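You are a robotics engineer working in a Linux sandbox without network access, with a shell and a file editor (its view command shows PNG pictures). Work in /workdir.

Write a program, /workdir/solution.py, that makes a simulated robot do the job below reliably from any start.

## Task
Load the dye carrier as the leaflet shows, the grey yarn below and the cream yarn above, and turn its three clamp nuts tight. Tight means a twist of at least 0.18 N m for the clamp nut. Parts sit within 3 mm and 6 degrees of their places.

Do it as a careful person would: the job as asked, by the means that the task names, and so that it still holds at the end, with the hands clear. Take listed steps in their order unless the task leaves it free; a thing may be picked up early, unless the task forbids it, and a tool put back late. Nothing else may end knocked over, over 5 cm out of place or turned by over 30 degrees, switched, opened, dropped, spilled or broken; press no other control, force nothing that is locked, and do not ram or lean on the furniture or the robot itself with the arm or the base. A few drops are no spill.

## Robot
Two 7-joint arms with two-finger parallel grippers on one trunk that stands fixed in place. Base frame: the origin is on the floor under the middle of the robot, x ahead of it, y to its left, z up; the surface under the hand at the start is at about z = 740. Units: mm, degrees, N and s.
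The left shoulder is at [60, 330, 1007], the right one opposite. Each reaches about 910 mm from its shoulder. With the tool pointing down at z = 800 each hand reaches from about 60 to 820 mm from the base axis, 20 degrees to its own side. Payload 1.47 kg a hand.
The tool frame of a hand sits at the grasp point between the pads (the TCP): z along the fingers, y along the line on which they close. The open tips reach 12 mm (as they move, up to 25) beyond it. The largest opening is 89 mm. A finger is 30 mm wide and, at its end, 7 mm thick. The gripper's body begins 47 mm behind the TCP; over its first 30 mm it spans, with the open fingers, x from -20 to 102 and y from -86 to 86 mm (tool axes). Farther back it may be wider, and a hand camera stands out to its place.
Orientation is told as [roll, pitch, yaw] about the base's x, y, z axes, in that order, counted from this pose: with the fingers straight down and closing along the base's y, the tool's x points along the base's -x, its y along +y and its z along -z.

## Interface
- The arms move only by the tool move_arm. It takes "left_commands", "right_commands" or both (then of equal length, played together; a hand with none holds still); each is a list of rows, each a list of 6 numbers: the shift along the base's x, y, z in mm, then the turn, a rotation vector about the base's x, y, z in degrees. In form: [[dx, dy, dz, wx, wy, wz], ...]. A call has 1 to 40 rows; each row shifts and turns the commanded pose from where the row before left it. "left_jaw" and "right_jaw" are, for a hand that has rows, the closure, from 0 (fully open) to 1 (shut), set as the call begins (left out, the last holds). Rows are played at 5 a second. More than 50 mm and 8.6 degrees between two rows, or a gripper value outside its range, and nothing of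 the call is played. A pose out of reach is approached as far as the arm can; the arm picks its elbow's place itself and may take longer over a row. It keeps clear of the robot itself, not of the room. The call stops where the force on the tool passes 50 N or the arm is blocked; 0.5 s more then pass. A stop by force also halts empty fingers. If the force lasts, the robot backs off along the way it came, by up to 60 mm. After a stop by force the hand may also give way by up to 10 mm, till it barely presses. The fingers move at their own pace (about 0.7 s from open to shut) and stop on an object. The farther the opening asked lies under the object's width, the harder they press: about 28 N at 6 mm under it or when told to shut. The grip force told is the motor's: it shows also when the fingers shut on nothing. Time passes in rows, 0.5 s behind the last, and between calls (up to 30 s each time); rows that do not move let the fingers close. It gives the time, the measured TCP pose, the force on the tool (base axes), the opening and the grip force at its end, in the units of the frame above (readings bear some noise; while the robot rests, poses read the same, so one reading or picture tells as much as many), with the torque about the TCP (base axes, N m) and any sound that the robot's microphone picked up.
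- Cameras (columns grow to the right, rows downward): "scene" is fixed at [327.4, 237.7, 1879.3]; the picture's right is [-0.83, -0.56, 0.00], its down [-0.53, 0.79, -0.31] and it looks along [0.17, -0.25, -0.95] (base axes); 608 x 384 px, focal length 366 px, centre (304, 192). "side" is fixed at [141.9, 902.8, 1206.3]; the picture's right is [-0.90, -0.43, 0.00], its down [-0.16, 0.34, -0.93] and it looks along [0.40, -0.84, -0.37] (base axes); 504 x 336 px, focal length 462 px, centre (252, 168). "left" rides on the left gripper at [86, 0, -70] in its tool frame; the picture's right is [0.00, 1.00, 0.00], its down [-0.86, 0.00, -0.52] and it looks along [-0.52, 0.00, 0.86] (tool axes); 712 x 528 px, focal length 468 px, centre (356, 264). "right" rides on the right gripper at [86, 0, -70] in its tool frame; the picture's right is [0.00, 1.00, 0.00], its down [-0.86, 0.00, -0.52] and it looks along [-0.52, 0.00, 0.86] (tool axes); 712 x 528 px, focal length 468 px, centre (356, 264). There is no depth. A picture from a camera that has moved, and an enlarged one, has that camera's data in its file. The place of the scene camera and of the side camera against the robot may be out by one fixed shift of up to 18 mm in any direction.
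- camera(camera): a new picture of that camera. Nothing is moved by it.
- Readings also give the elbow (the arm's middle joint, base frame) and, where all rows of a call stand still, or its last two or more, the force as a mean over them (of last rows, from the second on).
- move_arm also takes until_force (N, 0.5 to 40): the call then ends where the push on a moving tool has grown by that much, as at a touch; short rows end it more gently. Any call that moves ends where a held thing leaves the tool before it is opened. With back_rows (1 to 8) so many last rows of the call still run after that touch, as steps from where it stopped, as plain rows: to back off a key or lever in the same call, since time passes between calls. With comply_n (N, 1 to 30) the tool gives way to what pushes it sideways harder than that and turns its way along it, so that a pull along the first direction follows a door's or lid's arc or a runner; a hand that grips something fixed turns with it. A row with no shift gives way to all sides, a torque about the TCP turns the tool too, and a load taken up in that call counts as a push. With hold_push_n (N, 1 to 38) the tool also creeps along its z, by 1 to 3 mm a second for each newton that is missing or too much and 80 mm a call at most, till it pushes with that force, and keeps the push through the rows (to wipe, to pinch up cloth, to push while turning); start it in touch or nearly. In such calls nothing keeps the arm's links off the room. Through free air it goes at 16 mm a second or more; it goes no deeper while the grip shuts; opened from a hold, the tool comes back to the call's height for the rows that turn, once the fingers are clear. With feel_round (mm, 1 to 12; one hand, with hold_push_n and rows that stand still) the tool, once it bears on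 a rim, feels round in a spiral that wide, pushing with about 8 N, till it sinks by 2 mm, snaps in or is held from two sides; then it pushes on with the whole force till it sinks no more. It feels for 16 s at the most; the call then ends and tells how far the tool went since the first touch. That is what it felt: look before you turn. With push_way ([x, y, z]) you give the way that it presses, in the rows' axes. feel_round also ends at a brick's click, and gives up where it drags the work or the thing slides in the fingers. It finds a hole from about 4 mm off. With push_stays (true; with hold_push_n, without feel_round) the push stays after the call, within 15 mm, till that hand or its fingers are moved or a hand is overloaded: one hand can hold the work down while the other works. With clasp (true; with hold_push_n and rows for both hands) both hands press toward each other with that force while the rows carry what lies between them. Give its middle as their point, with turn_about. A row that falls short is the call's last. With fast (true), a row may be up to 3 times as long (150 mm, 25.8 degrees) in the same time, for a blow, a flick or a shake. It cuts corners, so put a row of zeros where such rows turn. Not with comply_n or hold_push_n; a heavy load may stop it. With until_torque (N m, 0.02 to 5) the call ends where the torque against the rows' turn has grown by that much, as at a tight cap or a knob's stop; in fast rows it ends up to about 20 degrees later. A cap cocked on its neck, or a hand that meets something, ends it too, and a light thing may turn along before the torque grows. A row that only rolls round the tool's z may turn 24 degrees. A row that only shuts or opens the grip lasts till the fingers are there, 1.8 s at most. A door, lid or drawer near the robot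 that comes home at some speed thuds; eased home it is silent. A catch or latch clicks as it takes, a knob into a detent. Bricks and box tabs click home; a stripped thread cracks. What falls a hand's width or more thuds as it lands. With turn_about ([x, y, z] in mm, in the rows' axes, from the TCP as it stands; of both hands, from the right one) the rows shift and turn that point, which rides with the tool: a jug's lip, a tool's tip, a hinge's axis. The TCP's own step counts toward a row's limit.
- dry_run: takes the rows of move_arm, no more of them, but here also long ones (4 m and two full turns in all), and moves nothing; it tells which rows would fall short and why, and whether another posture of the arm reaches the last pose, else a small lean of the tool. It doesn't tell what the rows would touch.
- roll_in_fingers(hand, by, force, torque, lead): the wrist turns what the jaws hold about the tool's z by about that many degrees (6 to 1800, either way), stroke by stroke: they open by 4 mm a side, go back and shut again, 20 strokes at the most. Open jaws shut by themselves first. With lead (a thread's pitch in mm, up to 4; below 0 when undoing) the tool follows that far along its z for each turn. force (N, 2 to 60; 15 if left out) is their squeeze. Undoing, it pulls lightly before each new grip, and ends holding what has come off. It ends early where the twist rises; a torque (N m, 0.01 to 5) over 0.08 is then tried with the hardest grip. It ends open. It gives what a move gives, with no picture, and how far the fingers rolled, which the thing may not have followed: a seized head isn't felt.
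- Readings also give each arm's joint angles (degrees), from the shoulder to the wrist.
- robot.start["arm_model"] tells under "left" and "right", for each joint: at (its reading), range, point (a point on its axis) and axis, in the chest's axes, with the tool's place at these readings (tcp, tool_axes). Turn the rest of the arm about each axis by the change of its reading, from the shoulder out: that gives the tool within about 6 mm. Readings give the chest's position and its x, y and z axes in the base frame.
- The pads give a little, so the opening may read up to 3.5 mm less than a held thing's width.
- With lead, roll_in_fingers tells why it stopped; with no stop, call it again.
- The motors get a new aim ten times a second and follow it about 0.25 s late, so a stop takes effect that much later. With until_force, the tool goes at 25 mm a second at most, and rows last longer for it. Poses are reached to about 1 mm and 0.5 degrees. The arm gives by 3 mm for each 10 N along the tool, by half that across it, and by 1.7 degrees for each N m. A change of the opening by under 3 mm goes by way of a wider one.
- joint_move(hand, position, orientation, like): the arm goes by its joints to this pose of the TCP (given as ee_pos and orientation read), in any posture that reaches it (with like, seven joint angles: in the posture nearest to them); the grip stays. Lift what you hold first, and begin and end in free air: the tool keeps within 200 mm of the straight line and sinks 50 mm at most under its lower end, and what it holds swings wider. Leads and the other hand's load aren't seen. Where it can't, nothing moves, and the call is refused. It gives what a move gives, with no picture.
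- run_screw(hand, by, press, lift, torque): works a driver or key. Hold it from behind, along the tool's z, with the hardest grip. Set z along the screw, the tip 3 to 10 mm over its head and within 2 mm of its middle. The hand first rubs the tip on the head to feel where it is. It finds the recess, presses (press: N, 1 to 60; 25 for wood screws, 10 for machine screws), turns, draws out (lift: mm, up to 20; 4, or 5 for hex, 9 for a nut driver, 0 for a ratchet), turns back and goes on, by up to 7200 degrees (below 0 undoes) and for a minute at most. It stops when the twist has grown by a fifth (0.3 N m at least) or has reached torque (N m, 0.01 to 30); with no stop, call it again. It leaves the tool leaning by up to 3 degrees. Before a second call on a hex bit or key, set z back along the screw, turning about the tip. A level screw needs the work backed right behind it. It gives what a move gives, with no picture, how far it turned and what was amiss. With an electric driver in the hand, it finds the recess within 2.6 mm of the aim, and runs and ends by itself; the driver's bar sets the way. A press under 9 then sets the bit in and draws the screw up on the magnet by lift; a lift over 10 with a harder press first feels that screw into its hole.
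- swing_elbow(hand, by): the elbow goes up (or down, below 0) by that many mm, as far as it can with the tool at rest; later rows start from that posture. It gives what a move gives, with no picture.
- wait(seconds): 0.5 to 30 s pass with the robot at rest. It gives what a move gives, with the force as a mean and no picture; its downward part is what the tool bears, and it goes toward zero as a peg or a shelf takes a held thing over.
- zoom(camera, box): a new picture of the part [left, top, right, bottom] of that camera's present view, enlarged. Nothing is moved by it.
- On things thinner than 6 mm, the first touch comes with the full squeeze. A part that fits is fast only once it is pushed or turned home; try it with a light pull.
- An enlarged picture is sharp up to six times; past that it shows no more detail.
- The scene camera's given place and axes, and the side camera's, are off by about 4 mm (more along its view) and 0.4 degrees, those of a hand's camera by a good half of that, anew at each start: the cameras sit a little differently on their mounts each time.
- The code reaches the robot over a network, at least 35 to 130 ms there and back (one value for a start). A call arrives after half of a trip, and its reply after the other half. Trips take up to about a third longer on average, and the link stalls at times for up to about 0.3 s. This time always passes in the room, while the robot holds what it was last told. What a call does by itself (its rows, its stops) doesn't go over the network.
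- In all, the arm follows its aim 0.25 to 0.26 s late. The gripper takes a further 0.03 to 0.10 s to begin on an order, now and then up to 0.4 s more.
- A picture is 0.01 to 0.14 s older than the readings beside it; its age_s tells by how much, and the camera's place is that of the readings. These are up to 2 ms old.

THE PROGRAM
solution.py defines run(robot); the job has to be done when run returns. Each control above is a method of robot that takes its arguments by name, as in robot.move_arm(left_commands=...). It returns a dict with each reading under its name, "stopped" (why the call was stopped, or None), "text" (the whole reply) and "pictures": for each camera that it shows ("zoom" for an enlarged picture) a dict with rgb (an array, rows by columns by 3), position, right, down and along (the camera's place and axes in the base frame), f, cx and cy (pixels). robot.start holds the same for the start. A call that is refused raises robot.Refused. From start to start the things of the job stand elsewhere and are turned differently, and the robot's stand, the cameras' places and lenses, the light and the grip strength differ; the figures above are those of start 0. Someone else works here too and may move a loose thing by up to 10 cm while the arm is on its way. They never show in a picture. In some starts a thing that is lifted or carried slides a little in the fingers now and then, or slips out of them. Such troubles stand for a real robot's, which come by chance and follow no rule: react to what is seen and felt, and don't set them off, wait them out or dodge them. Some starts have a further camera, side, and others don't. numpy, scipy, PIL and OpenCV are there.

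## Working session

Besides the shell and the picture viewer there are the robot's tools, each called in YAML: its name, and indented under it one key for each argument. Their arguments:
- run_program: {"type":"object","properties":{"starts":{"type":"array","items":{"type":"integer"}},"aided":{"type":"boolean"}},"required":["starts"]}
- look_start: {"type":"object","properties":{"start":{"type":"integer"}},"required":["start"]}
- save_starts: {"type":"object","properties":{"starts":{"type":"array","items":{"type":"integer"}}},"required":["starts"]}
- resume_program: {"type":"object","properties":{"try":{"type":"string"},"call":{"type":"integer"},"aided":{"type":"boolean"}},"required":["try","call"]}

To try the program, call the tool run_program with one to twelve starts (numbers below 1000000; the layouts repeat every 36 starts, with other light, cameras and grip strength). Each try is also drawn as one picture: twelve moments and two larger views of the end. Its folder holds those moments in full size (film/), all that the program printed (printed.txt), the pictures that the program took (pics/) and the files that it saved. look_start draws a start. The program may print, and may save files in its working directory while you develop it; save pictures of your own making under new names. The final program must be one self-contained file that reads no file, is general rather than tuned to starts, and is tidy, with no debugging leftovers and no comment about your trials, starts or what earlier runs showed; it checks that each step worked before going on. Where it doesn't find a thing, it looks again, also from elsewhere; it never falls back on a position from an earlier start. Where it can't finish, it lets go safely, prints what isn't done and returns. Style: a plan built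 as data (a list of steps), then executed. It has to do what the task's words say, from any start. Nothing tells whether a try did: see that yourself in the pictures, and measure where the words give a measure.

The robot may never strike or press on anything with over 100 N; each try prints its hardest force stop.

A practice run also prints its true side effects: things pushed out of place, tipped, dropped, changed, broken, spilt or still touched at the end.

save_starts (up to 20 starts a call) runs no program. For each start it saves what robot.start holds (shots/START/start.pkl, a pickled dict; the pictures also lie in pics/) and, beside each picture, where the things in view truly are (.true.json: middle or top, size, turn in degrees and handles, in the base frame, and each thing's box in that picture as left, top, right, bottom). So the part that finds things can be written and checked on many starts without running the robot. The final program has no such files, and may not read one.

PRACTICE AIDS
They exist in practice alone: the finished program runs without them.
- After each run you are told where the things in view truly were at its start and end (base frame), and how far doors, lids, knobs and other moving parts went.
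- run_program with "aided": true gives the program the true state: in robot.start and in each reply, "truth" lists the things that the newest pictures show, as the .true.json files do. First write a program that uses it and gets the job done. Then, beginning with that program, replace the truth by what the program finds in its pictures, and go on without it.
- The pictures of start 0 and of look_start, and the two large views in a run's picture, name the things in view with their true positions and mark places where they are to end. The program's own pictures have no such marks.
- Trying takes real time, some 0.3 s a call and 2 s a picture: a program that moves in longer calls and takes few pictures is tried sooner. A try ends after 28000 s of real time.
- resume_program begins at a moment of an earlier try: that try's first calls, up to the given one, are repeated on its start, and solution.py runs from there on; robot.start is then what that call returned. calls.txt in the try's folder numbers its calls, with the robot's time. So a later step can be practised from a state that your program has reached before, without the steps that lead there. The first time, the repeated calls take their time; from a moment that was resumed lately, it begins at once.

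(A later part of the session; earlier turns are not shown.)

```bash
cd /workdir && ls && wc -l src/*.py && cat src/a_head.py src/b_view.py
```

```text
__pycache__
base0.py
build.sh
dev.py
lg
mont.py
pics
runs
shots
sol_014.py
solution.py
src
src_014
start0
t_bench.py
t_det.py
t_dims.py
t_fit.py
t_fuse.py
t_grip.py
t_held.py
t_ik.py
t_ik2.py
t_leaf.py
t_look.py
t_ortho.py
t_plan.py
t_seat.py
t_shape.py
t_shape2.py
tr
truth.py
undef.py
v
x_grip.py
x_log.py
x_survey.py
  281 src/a_head.py
   74 src/b_view.py
  110 src/c_fit.py
  253 src/d_find.py
  297 src/e_hand.py
  157 src/f_plan.py
  397 src/g_job.py
 1569 total
"""Load the dye carrier: steel seats, grey yarn, red spacers, cream yarn, then three clamp nuts turned tight.

Units are mm, degrees, N and N m; places are in the robot's base frame.
"""
from copy import copy
from dataclasses import dataclass, field, replace
from itertools import permutations, product
from typing import NamedTuple

import cv2
import numpy as np
from scipy.ndimage import gaussian_filter1d
from scipy.spatial.transform import Rotation


# ---------------------------------------------------------------- the things and the job

@dataclass(frozen=True)
class Kind:
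    """A sort of ring-shaped part."""
    name: str
    height: float
    radius: float           # of the wall that the fingers hold
    eye: float              # radius of the plainest circle round the bore, as seen from afar
    circles: tuple          # radius, and depth below the top, of the edges round its top face
    bite: float             # how far the fingertips go below the top face
    look: tuple             # least and most redness, yellowness, brightness and roughness of its top face
    flange: float = 0.0     # radius of a washer under the wall
    grain: float = 0.35     # size of surface detail that is not an edge


SEAT = Kind('steel seat', 13, 17.9, 7.2, ((17.9, 0.9), (17, 0), (8, 0), (6.5, 1.5)), 11,
            ((-0.1, 0.1), (-0.25, 0.1), (-0.45, 2), (0, 0.06)))
GREY = Kind('grey yarn package', 42, 26.4, 9.8, ((25.2, 0), (10, 0), (8.2, 0), (6.6, 1.4)), 20,
            ((-0.1, 0.07), (-0.15, 0.05), (-0.9, 0.25), (0.02, 1)), grain=0.65)
SPACER = Kind('red spacer', 9, 23.8, 7.0, ((23.8, 0), (8, 0), (6.5, 1.5)), 8,
              ((0.35, 2), (0.35, 2), (-1, 0.5), (0, 0.06)))
CREAM = replace(GREY, name='cream yarn package', look=((0, 0.2), (0.08, 0.35), (0, 1.2), (0.02, 1)))
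NUT = Kind('clamp nut', 21, 15.35, 5.6, ((15.35, 0), (6.3, 0), (5.35, 1)), 15,
           ((-0.1, 0.1), (-0.2, 0.08), (-1.5, -0.2), (0, 0.04)), flange=20.7)
LAYERS = (SEAT, GREY, SPACER, CREAM, NUT)       # the leaflet's order, from the bottom up

TABLE = 740.0                   # height of the table top
REGION = (220, 1020, -760, 820)  # x and y limits of the search
MAT = 9.0                       # thickness of a mat
FLANGE = 3.0                    # thickness of the nut's washer
PLATE = (125.0, 42.5, 24.0)     # half length, half width and height of the carrier's base
FILLET = 3.0                    # radius of its rounded edges
SPINDLES = (-85.0, 0.0, 85.0)   # along the base
SHANK = 6.0                     # radius of a spindle
THREAD = 10.0                   # length of its threaded end
TIP = 138.0                     # spindle tips over the table
LEAFLET = (212.0, 315.0, 20.0)   # half its width, the length of its face and how far that leans back
UP = np.array([0.0, 0.0, 1.0])


class Trouble(Exception):
    """A step did not work out; it may be tried again."""


# ---------------------------------------------------------------- geometry

def unit(v):
    return v / np.maximum(np.linalg.norm(v, axis=-1, keepdims=True), 1e-9)


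def cross(a, b):
    return np.array([a[1] * b[2] - a[2] * b[1], a[2] * b[0] - a[0] * b[2], a[0] * b[1] - a[1] * b[0]])


def turn(vector):
    """Rotation matrix of a rotation vector in degrees."""
    return cv2.Rodrigues(np.radians(vector, dtype=float))[0]


def turn_between(a, b):
    """Rotation vector that takes orientation a to orientation b."""
    return Rotation.from_matrix(b @ a.T).as_rotvec(degrees=True)


def angle_between(a, b):
    return np.degrees(np.arccos(np.clip(a @ b, -1, 1)))


def upright_to(axis):
    """The shortest rotation that takes the vertical to an axis."""
    return turn(unit(cross(UP, axis)) * angle_between(UP, axis))


def heading(degrees):
    return np.array([np.cos(np.radians(degrees)), np.sin(np.radians(degrees)), 0.0])


RING = np.array([heading(a) for a in range(0, 360, 10)])


def apart(a, b):
    """Distance as seen from above."""
    return np.hypot(a[..., 0] - b[..., 0], a[..., 1] - b[..., 1])


def grid(box, step, z):
    """Points of a level grid over (x0, x1, y0, y1); rows follow x and columns y."""
    x, y = np.meshgrid(np.arange(box[0], box[1], step), np.arange(box[2], box[3], step), indexing='ij')
    return np.stack([x, y, np.full(x.shape, float(z))], -1)


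def tip_reach(gap):
    """How far the fingertips stand beyond the TCP at an opening."""
    return np.interp(gap, [0, 27, 36, 45, 53, 63, 71, 89], [24.8, 25, 24.4, 23.5, 22.4, 20.6, 18.4, 12.2])


class Drum(NamedTuple):
    """A solid cylinder; `circles` are the edges round its top face, if they are more than a plain rim."""
    foot: np.ndarray
    axis: np.ndarray
    radius: float
    height: float
    circles: tuple = ()

    def outline(self, lens):
        """Points and tangents of its rims and of its two sides as seen from a lens."""
        u = unit(cross(self.axis, lens - self.foot + 1e-6))
        v = cross(self.axis, u)
        top = self.foot + self.height * self.axis
        circles = self.circles or ((self.radius, 0),)
        face = [radius for radius, depth in circles if not depth]
        bevel = self.radius - max(face)
        points, tangents = [], []
        for radius, depth in (*circles, (self.radius, self.height - bevel)):
            a = np.linspace(0, 2 * np.pi, int(24 + radius), endpoint=False)[:, None]
            ring = top - depth * self.axis + radius * (np.cos(a) * u + np.sin(a) * v)
            seen = np.ones(len(a), bool)
            if 0 < depth < self.height / 2:     # the lower edge of a chamfer is drawn where it appears on the top
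                ring += (lens - ring) * depth / ((lens - ring) @ self.axis)[:, None]
                out = np.linalg.norm(ring - top, axis=1)
                seen = (out < min(face)) | (out > max(face))
            points.append(ring[seen])
            tangents.append((np.cos(a) * v - np.sin(a) * u)[seen])
        along = np.arange(2, self.height - 1, 3.0)[:, None] * self.axis
        s = min(self.radius / max(abs((lens - self.foot) @ v), 1e-6), 1.0)
        for side in (-1, 1):
            points.append(self.foot + along + self.radius * (side * np.sqrt(1 - s * s) * u - s * v))
            tangents.append(np.broadcast_to(self.axis, along.shape))
        return np.vstack(points), np.vstack(tangents)

    def distance(self, points):
        h = (points - self.foot) @ self.axis
        r = np.linalg.norm(points - self.foot - h[..., None] * self.axis, axis=-1)
        return outside(np.stack([r - self.radius, abs(h - self.height / 2) - self.height / 2], -1))

    def hides(self, points, lens):
        """Which points lie behind or inside it."""
        start, way = points - self.foot, lens - points
        h, dh = start @ self.axis, way @ self.axis + 1e-9
        p, dp = start - h[..., None] * self.axis, way - dh[..., None] * self.axis
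        t0, t1 = (0.2 - h) / dh, (self.height - 0.2 - h) / dh
        first, last = np.maximum(np.minimum(t0, t1), 0), np.minimum(np.maximum(t0, t1), 1)
        t = np.clip(-(p * dp).sum(-1) / ((dp * dp).sum(-1) + 1e-9), first, last)
        return (first < last) & (np.linalg.norm(p + t[..., None] * dp, axis=-1) < self.radius - 0.1)


class Box(NamedTuple):
    """A solid box: its middle, its axes as columns and half its size."""
    middle: np.ndarray
    axes: np.ndarray
    half: np.ndarray

    def distance(self, points):
        return outside(abs((points - self.middle) @ self.axes) - self.half)


def outside(excess):
    """Signed distance from a solid, given how far a point is beyond each of its faces."""
    return np.linalg.norm(np.maximum(excess, 0), axis=-1) + np.minimum(excess.max(-1), 0)


def box_hides(low, high, points, lens):
    """Which points lie behind an axis-parallel box."""
    way = lens - points + 1e-9
    a, b = (np.array(low) - points) / way, (np.array(high) - points) / way
    return np.maximum(np.minimum(a, b).max(-1), 0) < np.minimum(np.maximum(a, b).min(-1), 1)


class Body:
    """Something made of drums, whose outline can be laid on a picture."""

    def outline(self, lens):
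        return [np.vstack(a) for a in zip(*(drum.outline(lens) for drum in self.drums()))]

    def hides(self, points, lens):
        return np.any([drum.hides(points, lens) for drum in self.drums()], axis=0)


@dataclass(eq=False)
class Part(Body):
    """One part: the middle of its top face and its axis."""
    kind: Kind
    top: np.ndarray
    axis: np.ndarray = field(default_factory=lambda: UP)

    @property
    def foot(self):
        return self.top - self.kind.height * self.axis

    @property
    def middle(self):
        return (self.top + self.foot) / 2

    @property
    def tilt(self):
        return round(angle_between(self.axis, UP), 1)

    @property
    def pivot(self):
        return self.top

    @property
    def grain(self):
        return self.kind.grain

    def drums(self):
        k = self.kind
        if not k.flange:
            return [Drum(self.foot, self.axis, k.radius, k.height, k.circles)]
        return [Drum(self.foot, self.axis, k.flange, FLANGE),
                Drum(self.foot + FLANGE * self.axis, self.axis, k.radius, k.height - FLANGE, k.circles)]

    def moved(self, shift, rotation=(0, 0, 0)):
        return replace(self, top=self.top + shift, axis=turn(rotation) @ self.axis)


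@dataclass(eq=False)
class Carrier(Body):
    """The dye carrier: the middle of its underside, the heading of its long side and how many parts each spindle has."""
    pivot: np.ndarray
    yaw: float
    loads: list = field(default_factory=lambda: [0, 0, 0])
    grain = 0.35

    @property
    def axes(self):
        return turn([0, 0, self.yaw])

    def on_spindle(self, spindle, height):
        return self.pivot + SPINDLES[spindle] * heading(self.yaw) + height * UP

    def tip(self, spindle):
        return self.on_spindle(spindle, TIP)

    def seated(self, spindle, layer):
        """The part of a layer where it belongs."""
        return Part(LAYERS[layer], self.on_spindle(spindle, PLATE[2] + sum(k.height for k in LAYERS[:layer + 1])))

    def drums(self):
        drums = []
        for spindle, load in enumerate(self.loads):
            drums += [Drum(self.on_spindle(spindle, PLATE[2]), UP, SHANK, TIP - THREAD - PLATE[2]),
                      Drum(self.on_spindle(spindle, TIP - THREAD), UP, SHANK - 1, THREAD - 0.5)]
            drums += [drum for layer in range(load) for drum in self.seated(spindle, layer).drums()]
        return drums

    def outline(self, lens):
        lines = [super().outline(lens)]
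        for across, side, rise in product((0, 1), (-1, 1), (-1, 1)):
            out, along = side * self.axes[:, across], self.axes[:, 1 - across]
            points = (self.pivot + (PLATE[across] - FILLET) * out + (PLATE[2] / 2 + rise * (PLATE[2] / 2 - FILLET)) * UP
                      + np.arange(6 - PLATE[1 - across], PLATE[1 - across] - 5, 4)[:, None] * along)
            normal = unit(cross(along, points[0] - lens))
            normal *= np.sign(normal @ out)
            if normal[2] * rise > 0:
                lines.append((points + FILLET * normal, np.broadcast_to(along, points.shape)))
        return [np.vstack(a) for a in zip(*lines)]

    def hides(self, points, lens):
        size = np.array(PLATE) - FILLET / 2
        return super().hides(points, lens) | box_hides(size * [-1, -1, 0] + FILLET / 2 * UP, size,
                                                       (points - self.pivot) @ self.axes, (lens - self.pivot) @ self.axes)

    def moved(self, shift, rotation=(0, 0, 0)):
        return replace(self, pivot=self.pivot + shift, yaw=self.yaw + rotation[2])


# ---------------------------------------------------------------- pictures

LENS = np.array([85.6, 0.0, -70.0])     # a hand camera's nominal place and axes in the tool frame
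LENS_AXES = np.array([[0, 1, 0], [-0.8565, 0, -0.5162], [-0.5162, 0, 0.8565]])


class View:
    """A hand camera's picture. `mount` is the camera's true shift and turn, in its own axes."""

    def __init__(self, picture, mount, gap, held=None):
        self.light = np.log(picture['rgb'].astype(np.float32) + 12)
        self.size = np.array(self.light.shape[1::-1])
        self.f, self.centre = picture['f'], np.array([picture['cx'], picture['cy']]) - 0.5
        self.given_lens = np.array(picture['position'], float)
        self.given_axes = np.array([picture['right'], picture['down'], picture['along']], float)
        self.mount, self.gap, self.held = mount, gap, held
        self.refresh()
        tints = self.light[:330:4, ::4, :1] - self.light[:330:4, ::4, 1:]
        self.tint = np.median(np.vstack([tints[abs(tints[..., 1] - 0.15) < 0.25], [[0.03, 0.15]]]), axis=0)

    def refresh(self):
        """Work out the camera's place, and what the fingers cover, from the mount."""
        self.lens = self.given_lens + self.mount[:3] @ self.given_axes
        self.axes = turn(self.mount[3:]).T @ self.given_axes
        matrix = np.vstack([self.f * self.axes[:2] + self.centre[:, None] * self.axes[2], self.axes[2]])
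        self.matrix = np.column_stack([matrix, -matrix @ self.lens])
        self.tool_axes = self.given_axes.T @ LENS_AXES
        self.tcp = self.given_lens - self.tool_axes @ LENS
        self.free = np.zeros(self.light.shape[:2], np.uint8)
        self.free[4:-4, 4:-4] = 2
        for side, (thick, end) in product((-1, 1), ((10, 1.5), (18, -12), (34, -30))):
            corners = np.array(list(product((-17, 17), side * (self.gap / 2 + np.array([-0.7, thick])),
                                            (-55, tip_reach(self.gap) + end))))
            hull = cv2.convexHull(np.int32(self.project(self.tcp + corners @ self.tool_axes.T)))
            self.free -= cv2.fillConvexPoly(np.zeros_like(self.free), hull, 1) * (self.free == 2)

    def from_tool(self):
        """The same picture, with places told in the tool frame."""
        view = copy(self)
        view.given_lens, view.given_axes, view.held = LENS, LENS_AXES, None
        view.refresh()
        return view

    def project(self, points):
        return cv2.perspectiveTransform(points.reshape(-1, 1, 3), self.matrix).reshape(*points.shape[:-1], 2)

    def at_height(self, pixels, z):
        """Where the lines of sight through pixels meet a height."""
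        way = (pixels - self.centre) / self.f @ self.axes[:2] + self.axes[2]
        return self.lens + way * ((z - self.lens[2]) / np.minimum(way[..., 2:], -0.5))

    def ground(self, z, step):
        """A level grid over the part of the table that is in view and not too aslant."""
        corners = self.at_height(np.array(list(product((0, 1), (0, 1)))) * self.size, z)[:, :2]
        reach = 1.1 * (self.lens[2] - z)
        low = np.max([corners.min(0), self.lens[:2] - reach, REGION[::2]], axis=0)
        high = np.maximum(np.min([corners.max(0), self.lens[:2] + reach, REGION[1::2]], axis=0), low + 70)
        return grid((low[0], high[0], low[1], high[1]), step, z)

    def shows(self, points):
        """Which points are in the picture, and not behind the fingers or what they hold."""
        pixel = np.clip(self.project(points), 0, self.size - 1).astype(int)
        between = abs((points - self.tcp) @ self.tool_axes[:, 1]) < self.gap / 2 - 1.5
        seen = (self.free[pixel[..., 1], pixel[..., 0]] + between > 1) & ((points - self.lens) @ self.axes[2] > 20)
        for drum in self.held.drums() if self.held else ():
            seen &= ~drum._replace(radius=drum.radius + 3).hides(points, self.lens)
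        return seen

    def sample(self, points):
        """Log colours at a two-dimensional array of points."""
        return cv2.remap(self.light, np.float32(self.project(points)), None, cv2.INTER_LINEAR,
                         borderMode=cv2.BORDER_REPLICATE)
```

```bash
cd /workdir && cat src/c_fit.py src/d_find.py
```

```text
# ---------------------------------------------------------------- fitting outlines to pictures

LYING = (6, 6, 4, 12, 12, 12)           # how far a fit may shift (mm) and turn (degrees) a thing
LEVEL = (6, 6, 4, 1e-3, 1e-3, 1e-3)
TILTED = (6, 6, 0.3, 4, 4, 4)
STANDING = (8, 8, 1e-3, 1e-3, 1e-3, 4)
STILL = (1.5, 1.5, 0.1, 1, 1, 1)
THREADED = (0.7, 0.7, 4, 0.5, 0.5, 0.5)
GRIPPED = (0.7, 0.4, 0.7, 0.4, 1, 0.4)  # these two in the tool frame
SLIDING = (4, 0.7, 3, 0.7, 6, 1)
MOUNT = (2.5, 2.5, 2.5, 0.25, 0.25, 0.25)


class Edges:
    """The edges that one picture shows across the visible outline of a body, within `span` of it."""

    def __init__(self, view, body, others, span):
        lens = view.lens
        points, tangents = body.outline(lens)
        seen = view.shows(points) & ~body.hides(points, lens)
        for other in others:
            if seen.any() and (isinstance(other, Carrier) or apart(other.pivot, body.pivot) < 220):
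                seen &= ~other.hides(points, lens)
        self.view, self.points, tangents = view, points[seen], tangents[seen]
        self.count = len(self.points)
        if self.count < 12:
            return
        self.normals = unit(np.cross(tangents, self.points - lens))
        self.pixel = np.median((self.points - lens) @ view.axes[2]) / view.f
        self.tolerance = max(0.5, body.grain) + 0.6 * self.pixel
        blur = max(body.grain, 0.8 * self.pixel)
        step = min(0.4 * self.pixel, 0.25)
        self.offsets = np.arange(-round((span + blur) / step), round((span + blur) / step) + 1) * step
        across = self.points[:, None] + self.offsets[:, None] * self.normals[:, None]
        profile = sum(view.sample(across + t * tangents[:, None]) for t in (-0.7, 0, 0.7)) / 3
        contrast = np.linalg.norm(gaussian_filter1d(profile, blur / step, axis=1, order=1), axis=-1) * 2 * blur / step
        peak = (contrast > np.roll(contrast, 1, 1)) & (contrast >= np.roll(contrast, -1, 1))
        peak[:, [0, -1]] = False
        self.strength = peak * contrast ** 2 / (contrast ** 2 + 0.09 ** 2)

    def pull(self, expected, spread):
        """For each point, the offset of the edge near an expected one, and how sure that is."""
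        weight = self.strength * np.exp(-0.5 * ((self.offsets - expected[:, None]) / spread) ** 2)
        total = weight.sum(1) + 1e-9
        return weight @ self.offsets / total, total / (total + 0.25)

    def lever(self, pivot):
        """How a shift and a turn about a pivot move the outline across itself."""
        return np.hstack([self.normals, np.radians(np.cross(self.points - pivot, self.normals))])

    @property
    def support(self):
        """For each point, how plainly an edge lies on it."""
        return self.strength[:, abs(self.offsets) < self.tolerance].max(1)


def fit(bodies, views, slacks, spans=(5, 2.5, 1.5), others=(), mounts=()):
    """Move bodies till their outlines lie on the edges in the pictures; `mounts` are corrected in place with them."""
    stiffness = 1 / np.concatenate(list(slacks) + [MOUNT] * len(mounts)) ** 2
    state = np.concatenate([np.zeros(6 * len(bodies))] + list(mounts))
    placed = list(bodies)
    for span in spans:
        terms = []
        for (i, body), view in product(enumerate(placed), views):
            edges = Edges(view, body, [b for b in [*placed, *others] if b is not body], span)
            if edges.count >= 12:
                lever = np.zeros((edges.count, len(state)))
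                lever[:, 6 * i:6 * i + 6] = edges.lever(body.pivot)
                for j, mount in enumerate(mounts, len(bodies)):
                    if mount is view.mount:
                        lever[:, 6 * j:6 * j + 6] = -edges.lever(view.lens) @ np.kron(np.eye(2), view.given_axes.T)
                terms.append((edges, lever))
        change = np.zeros(len(state))
        for spread in np.geomspace(0.55 * span, 0.25 * span, 6):
            normal, push = np.diag(stiffness), -stiffness * state
            for edges, lever in terms:
                offset, sure = edges.pull(lever @ change, max(spread, 0.6 * edges.pixel))
                weighted = lever.T * sure / (0.3 + edges.pixel + 0.5 * spread) ** 2
                normal, push = normal + weighted @ lever, push + weighted @ offset
            change = np.linalg.solve(normal, push)
        state += change
        placed = [body.moved(*state[6 * i:6 * i + 6].reshape(2, 3)) for i, body in enumerate(bodies)]
        for j, mount in enumerate(mounts, len(bodies)):
            mount[:] = state[6 * j:6 * j + 6]
        for view in views if mounts else ():
            view.refresh()
    return placed


def support(body, views, others=()):
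    """The share of a body's visible outline that lies on edges, in each picture that shows enough of it."""
    found = (Edges(view, body, others, 1.5) for view in views)
    return [edges.support.mean() for edges in found if edges.count >= 40]


class Fitted(NamedTuple):
    trust: float
    body: Body


def fitted(body, views, slack, spans, others=()):
    """One body fitted to pictures, and how well they bear it out."""
    body, = fit([body], views, [slack], spans, others)
    return Fitted(np.mean(support(body, views, others) or 0), body)


def likeliest(fits):
    return max(fits, key=lambda found: found.trust)


# ---------------------------------------------------------------- finding things

def edge_field(view, points):
    """Edges of the picture laid on a grid: doubled gradient directions, of length near 1 where an edge is plain."""
    light = cv2.GaussianBlur(view.sample(points), (0, 0), 0.7)
    x, y = cv2.Sobel(light, -1, 0, 1, scale=1 / 8), cv2.Sobel(light, -1, 1, 0, scale=1 / 8)
    xx, yy, xy = (cv2.transform(a * b, np.ones((1, 3))) for a, b in ((x, x), (y, y), (x, y)))
    seen = cv2.resize(np.uint8(view.shows(points[::3, ::3])), points.shape[1::-1], interpolation=cv2.INTER_NEAREST)
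    return cv2.erode(seen, np.ones((5, 5))) / (xx + yy + 0.027 ** 2) * (xx - yy + 2j * xy)


def match(edges, pattern):
    """Correlation of an edge field with a pattern of doubled normals."""
    pattern = pattern / abs(pattern).sum()
    return sum(cv2.filter2D(np.float32(take(edges)), -1, np.float32(take(pattern)), borderType=cv2.BORDER_CONSTANT)
               for take in (np.real, np.imag))


def pattern_grid(reach, step):
    n = np.arange(-int(reach / step) - 3, int(reach / step) + 4) * step
    return n[:, None] + 1j * n[None, :]


def face_look(view, part):
    """Redness, yellowness, brightness and roughness of a part's top face, and the darkness of its bore."""
    k = part.kind
    circle = RING @ upright_to(part.axis).T
    face, bore, around = (view.sample(part.top + np.linspace(*radii, 12)[:, None, None] * circle)
                          for radii in ((k.eye + 2, k.radius - 2), (0, 5), (k.radius + 14, k.radius + 24)))
    colour = np.median(face, (0, 1))
    rough = np.median(abs(np.diff(face.mean(-1), axis=0)).mean(0))
    return (*(colour[0] - colour[1:] - view.tint), colour.mean() - np.median(around.mean(-1)), rough,
            colour.mean() - np.percentile(bore.mean(-1), 25))


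def looks_right(part, views, loose=True):
    """Whether a part's face has the colour and grain of its kind; a loose one also its brightness and a dark bore."""
    looks = [face_look(view, part) for view in views if view.shows(part.top)]
    if not looks:
        return False
    *look, bore = np.median(looks, axis=0)
    red, yellow, bright, rough = (low <= value <= high for value, (low, high) in zip(look, part.kind.look))
    return red and yellow and rough and (not loose or bright and bore > 0.15)


def sightings(view, step=1.5):
    """Parts that one picture suggests: two concentric circles of a kind's size on a face of its look."""
    found = []
    for kinds in ((SPACER, SEAT, NUT), (GREY, CREAM)):
        points = view.ground(TABLE + MAT / 2 + np.mean([kind.height for kind in kinds]), step)
        edges, rings = edge_field(view, points), {}
        for radius in {r for kind in kinds for r in (kind.eye, kind.radius)}:
            z = pattern_grid(radius, step)
            rings[radius] = match(edges, np.exp(-0.45 * (abs(z) - radius) ** 2 + 2j * np.angle(z)))
        for kind in kinds:
            score = rings[kind.eye] + rings[kind.radius]
            peaks = (score == cv2.dilate(score, np.ones((17, 17)))) & (rings[kind.eye] > 0.45) & (score > 0.85)
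            for point, value in zip(points[peaks], score[peaks]):
                part = Part(kind, view.at_height(view.project(point), TABLE + MAT / 2 + kind.height))
                if looks_right(part, [view]):
                    found.append((value, part))
    return found


def find_plate(views, last=None, step=2.5):
    """The carrier, from the rectangle of its base; it keeps the loads and the way round that it last had."""
    points = grid((300, 850, -350, 450), step, TABLE + PLATE[2] - 1)
    fields = [edge_field(view, points) for view in views]
    edges = sum(fields) / (sum(view.shows(points) for view in views) + 0.5)
    z, guesses = pattern_grid(np.hypot(*PLATE[:2]), step), []
    for yaw in range(0, 180, 3):
        local = z * np.exp(-1j * np.radians(yaw))
        x, y = abs(local.real) - PLATE[0], abs(local.imag) - PLATE[1]
        pattern = np.exp(-x ** 2 / 12) * (y < -3) * 2 - np.exp(-y ** 2 / 12) * (x < -3)
        score = match(edges, pattern * np.exp(2j * np.radians(yaw)))
        at = np.unravel_index(score.argmax(), score.shape)
        guess = Carrier(points[at] - (PLATE[2] - 1) * UP, yaw)
        if last:
            guess = Carrier(guess.pivot, last.yaw + (yaw - last.yaw + 90) % 180 - 90, last.loads)
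        guesses.append((score[at], guess))
    fits = [fit([guess], views, [STANDING], (8, 4, 2))[0] for _, guess in sorted(guesses, key=lambda g: -g[0])[:6]]
    return max(fits, key=lambda carrier: sum(support(carrier, views)))


def table_picture(views, points):
    """The colours that most pictures show at the points of a grid, without the cameras' tints."""
    seen = np.array([view.shows(points) for view in views])
    layers = np.array([view.sample(points) + np.float32([0, *view.tint]) for view in views])
    layers = np.sort(np.where(seen[..., None], layers, np.inf), axis=0)
    picture = np.take_along_axis(layers, (seen.sum(0) // 2)[None, ..., None], 0)[0]
    return np.where(np.isinf(picture), np.median(picture[seen.any(0)]), picture)


def find_mats(views, step=2.5):
    """The blue mats, as boxes."""
    points = grid(REGION, step, TABLE + MAT)
    picture = table_picture(views, points)
    blue = cv2.morphologyEx(np.uint8(picture[..., 2] - picture[..., 0] > 0.18), cv2.MORPH_OPEN, np.ones((7, 7)))
    count, labels = cv2.connectedComponents(blue)
    mats = []
    for cells in (points[labels == label] for label in range(1, count)):
        if len(cells) * step ** 2 > 150 ** 2:
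            middle, size, yaw = cv2.minAreaRect(np.float32(cells[:, :2]))
            mats.append(Box(np.r_[middle, TABLE], turn([0, 0, yaw]), np.r_[np.divide(size, 2), MAT]))
    return mats


def find_leaflet(views, step=2.5):
    """The leaflet as a box that leans back, from the bright lower edge of its face."""
    points = grid((600, *REGION[1:]), step, TABLE)
    light = table_picture(views, points).mean(-1)
    rise = np.clip(np.roll(light, -2, 0) - np.roll(light, 2, 0), -0.2, 0.6)
    rise[[0, 1, -2, -1]] = 0
    z, guesses = pattern_grid(LEAFLET[0], step), []
    for yaw in range(-30, 31):
        local = z * np.exp(-1j * np.radians(yaw))
        score = match(rise, np.exp(-local.real ** 2 / 8) * (abs(local.imag) < LEAFLET[0]))
        guesses.append((score.max(), yaw, points[np.unravel_index(score.argmax(), score.shape)]))
    score, yaw, edge = max(guesses, key=lambda guess: guess[0])
    axes = turn([0, 0, yaw]) @ turn([0, LEAFLET[2], 0])
    half = np.array([100, LEAFLET[0] + 10, LEAFLET[1] / 2])
    return [Box(edge + axes @ (half * [1, 0, 1]), axes, half)] if score > 0.2 else []


def gathered(views, carrier):
    """The sightings of several pictures put together; where kinds compete for a place, the two likeliest."""
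    groups = []
    for score, part in sorted(((score, part) for view in views for score, part in sightings(view)
                               if not carrier.hides(part.top, view.lens)), key=lambda found: -found[0]):
        group = next((g for g in groups if g[0][1].kind is part.kind and apart(g[0][1].top, part.top) < 24), None)
        if group is None:
            groups.append(group := [])
        group.append(((score - 0.8) ** 2, part))
    guesses = []
    for group in sorted(groups, key=lambda g: -sum(weight for weight, _ in g)):
        weights, parts = zip(*group)
        part = Part(parts[0].kind, np.average([p.top for p in parts], axis=0, weights=weights))
        rivals = [weight for weight, other in guesses if apart(other.top, part.top) < 38]
        if len(rivals) < 2 and sum(weights) > 0.25 * max(rivals, default=0):
            guesses.append((sum(weights), part))
    return guesses


def showing(part, views, others):
    return [view for view in views if view.shows(part.top + np.array([[9, 0, 0], [-9, 0, 0], [0, 9, 0], [0, -9, 0]])).all()
            and not any(other.hides(part.top, view.lens) for other in others)]


class Bench:
    """What is known to be on the table."""

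    def __init__(self):
        self.carrier, self.mats, self.leaflet = None, [], []
        self.wall = -530.0  # the arms stay on this side of it; only things seen beyond it move it out
        self.trust = {}     # for each loose part, how well the last pictures of it bore it out

    @property
    def parts(self):
        return list(self.trust)

    def loose(self, kind, least=0.5):
        return [part for part, trust in self.trust.items() if part.kind is kind and trust >= least]

    def solids(self, without=None):
        """All that stands on the table, and the wall that may run along its right end."""
        things = [part for part in self.trust if part is not without]
        solids = self.leaflet + [Box(np.array([0, self.wall - 500, 0]), np.eye(3), np.array([3000, 500, 3000]))]
        if self.carrier:
            things.append(self.carrier)
            solids.append(Box(self.carrier.pivot, self.carrier.axes, np.array(PLATE)))
        return solids + [drum for thing in things for drum in thing.drums()]

    def above_floor(self, points):
        """Distance from the table top and the mats."""
        return np.min([points[..., 2] - TABLE] + [mat.distance(points) for mat in self.mats], axis=0)

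    def missing(self, kind):
        """How many parts of a kind are not on the carrier yet."""
        return sum(load <= LAYERS.index(kind) for load in self.carrier.loads)

    def others(self, part):
        return [self.carrier] + [other for other in self.trust if apart(other.top, part.top) > 32]

    def resting(self, part, lens):
        """A part slid along the line of sight till its lowest point is on the likeliest floor."""
        downhill = -unit(UP - part.axis[2] * part.axis)
        lowest = part.foot + max(part.kind.radius, part.kind.flange) * downhill
        over_mat = self.above_floor(np.r_[lowest[:2], TABLE + MAT / 2]) < 0
        floor = min((TABLE, TABLE + MAT), key=lambda z: abs(z - lowest[2]) + 5 * (over_mat != (z > TABLE)))
        sight = part.top - lens
        return part.moved(sight * (floor - lowest[2]) / sight[2])

    def examine(self, guess, views):
        """The part that best fits the pictures near a guess. It is taken to lie flat, or as it lay, unless they tell otherwise."""
        others, lens = self.others(guess), np.mean([view.lens for view in views], axis=0)
        level = fitted(Part(guess.kind, guess.top), views, LEVEL, (4, 2), others).body
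        best = fitted(self.resting(level, lens), views, STANDING, (2, 1.5), others)
        if guess.tilt:
            best = likeliest([best, fitted(guess, views, TILTED, (3, 1.5), others)])
        rim = np.r_[level.top[:2], TABLE + MAT + 1] + (guess.kind.radius + 10) * RING
        margin = 0.04 if np.ptp(self.above_floor(rim)) > 1 else 0.15
        if best.trust + margin > 0.88:
            return best
        axes = [guess.axis] + [turn(18 * heading(a)) @ UP for a in range(0, 360, 60)]
        free = likeliest(fitted(replace(guess, axis=axis), views, LYING, (4, 2), others) for axis in axes).body
        free = fitted(self.resting(fitted(free, views, LYING, (2,), others).body, lens), views, TILTED, (2, 1.5), others)
        return free if free.body.tilt > 7 and free.trust > best.trust + margin else best

    def confirm(self, part, views):
        """A known part as close pictures show it, or None if it is not there."""
        trust, found = self.examine(part, views)
        self.trust.pop(part, None)
        if trust < 0.58 or not looks_right(found, views, loose=False):
            return None
        self.put(found, trust)
        return found

    def put(self, part, trust):
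        others = self.others(part)
        self.trust = {other: t for other, t in self.trust.items() if other in others} | {part: trust}

    def calibrate(self, views, mounts):
        """Find the carrier and the fixtures, and correct the cameras' mounts so that all pictures agree."""
        self.carrier, self.trust = find_plate(views), {}
        guesses, plain = gathered(views, self.carrier), []
        for weight, part in guesses:
            if weight > 0.6 and all(apart(part.top, other.top) > 38 for other in plain):
                plain.append(part)
        self.carrier, *_ = fit([self.carrier] + plain, views, [STANDING] + [LYING] * len(plain), (9, 7, 5, 3), (), mounts)
        self.mats = find_mats(views)
        self.update(views, guesses)
        slacks = [STANDING] + [TILTED if part.tilt else STANDING for part in self.parts]
        self.carrier, *parts = fit([self.carrier] + self.parts, views, slacks, (2.5, 1.5, 1.5), (), mounts)
        self.trust = dict(zip(parts, self.trust.values()))
        self.leaflet = find_leaflet(views)

    def update(self, views, guesses=None):
        """Check the known parts against new pictures and add those that have turned up."""
        for part in self.parts:
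            if shown := showing(part, views, self.others(part)):
                self.trust[part] = fitted(part, shown, STILL, (2.5,), self.others(part)).trust or self.trust[part]
        for _, guess in guesses or gathered(views, self.carrier):
            rival = max([self.trust[part] for part in self.trust if part not in self.others(guess)], default=0)
            if rival < 0.7 and (shown := showing(guess, views, self.others(guess))):
                trust, part = self.examine(guess, shown)
                if trust > max(0.58, rival) and looks_right(part, shown):
                    self.put(part, trust)
        for kind in LAYERS:
            for part in sorted(self.loose(kind, 0), key=lambda p: -self.trust[p])[self.missing(kind):]:
                del self.trust[part]
        self.wall = min([self.wall] + [part.top[1] - 95 for part in self.parts if self.trust[part] > 0.65])
```

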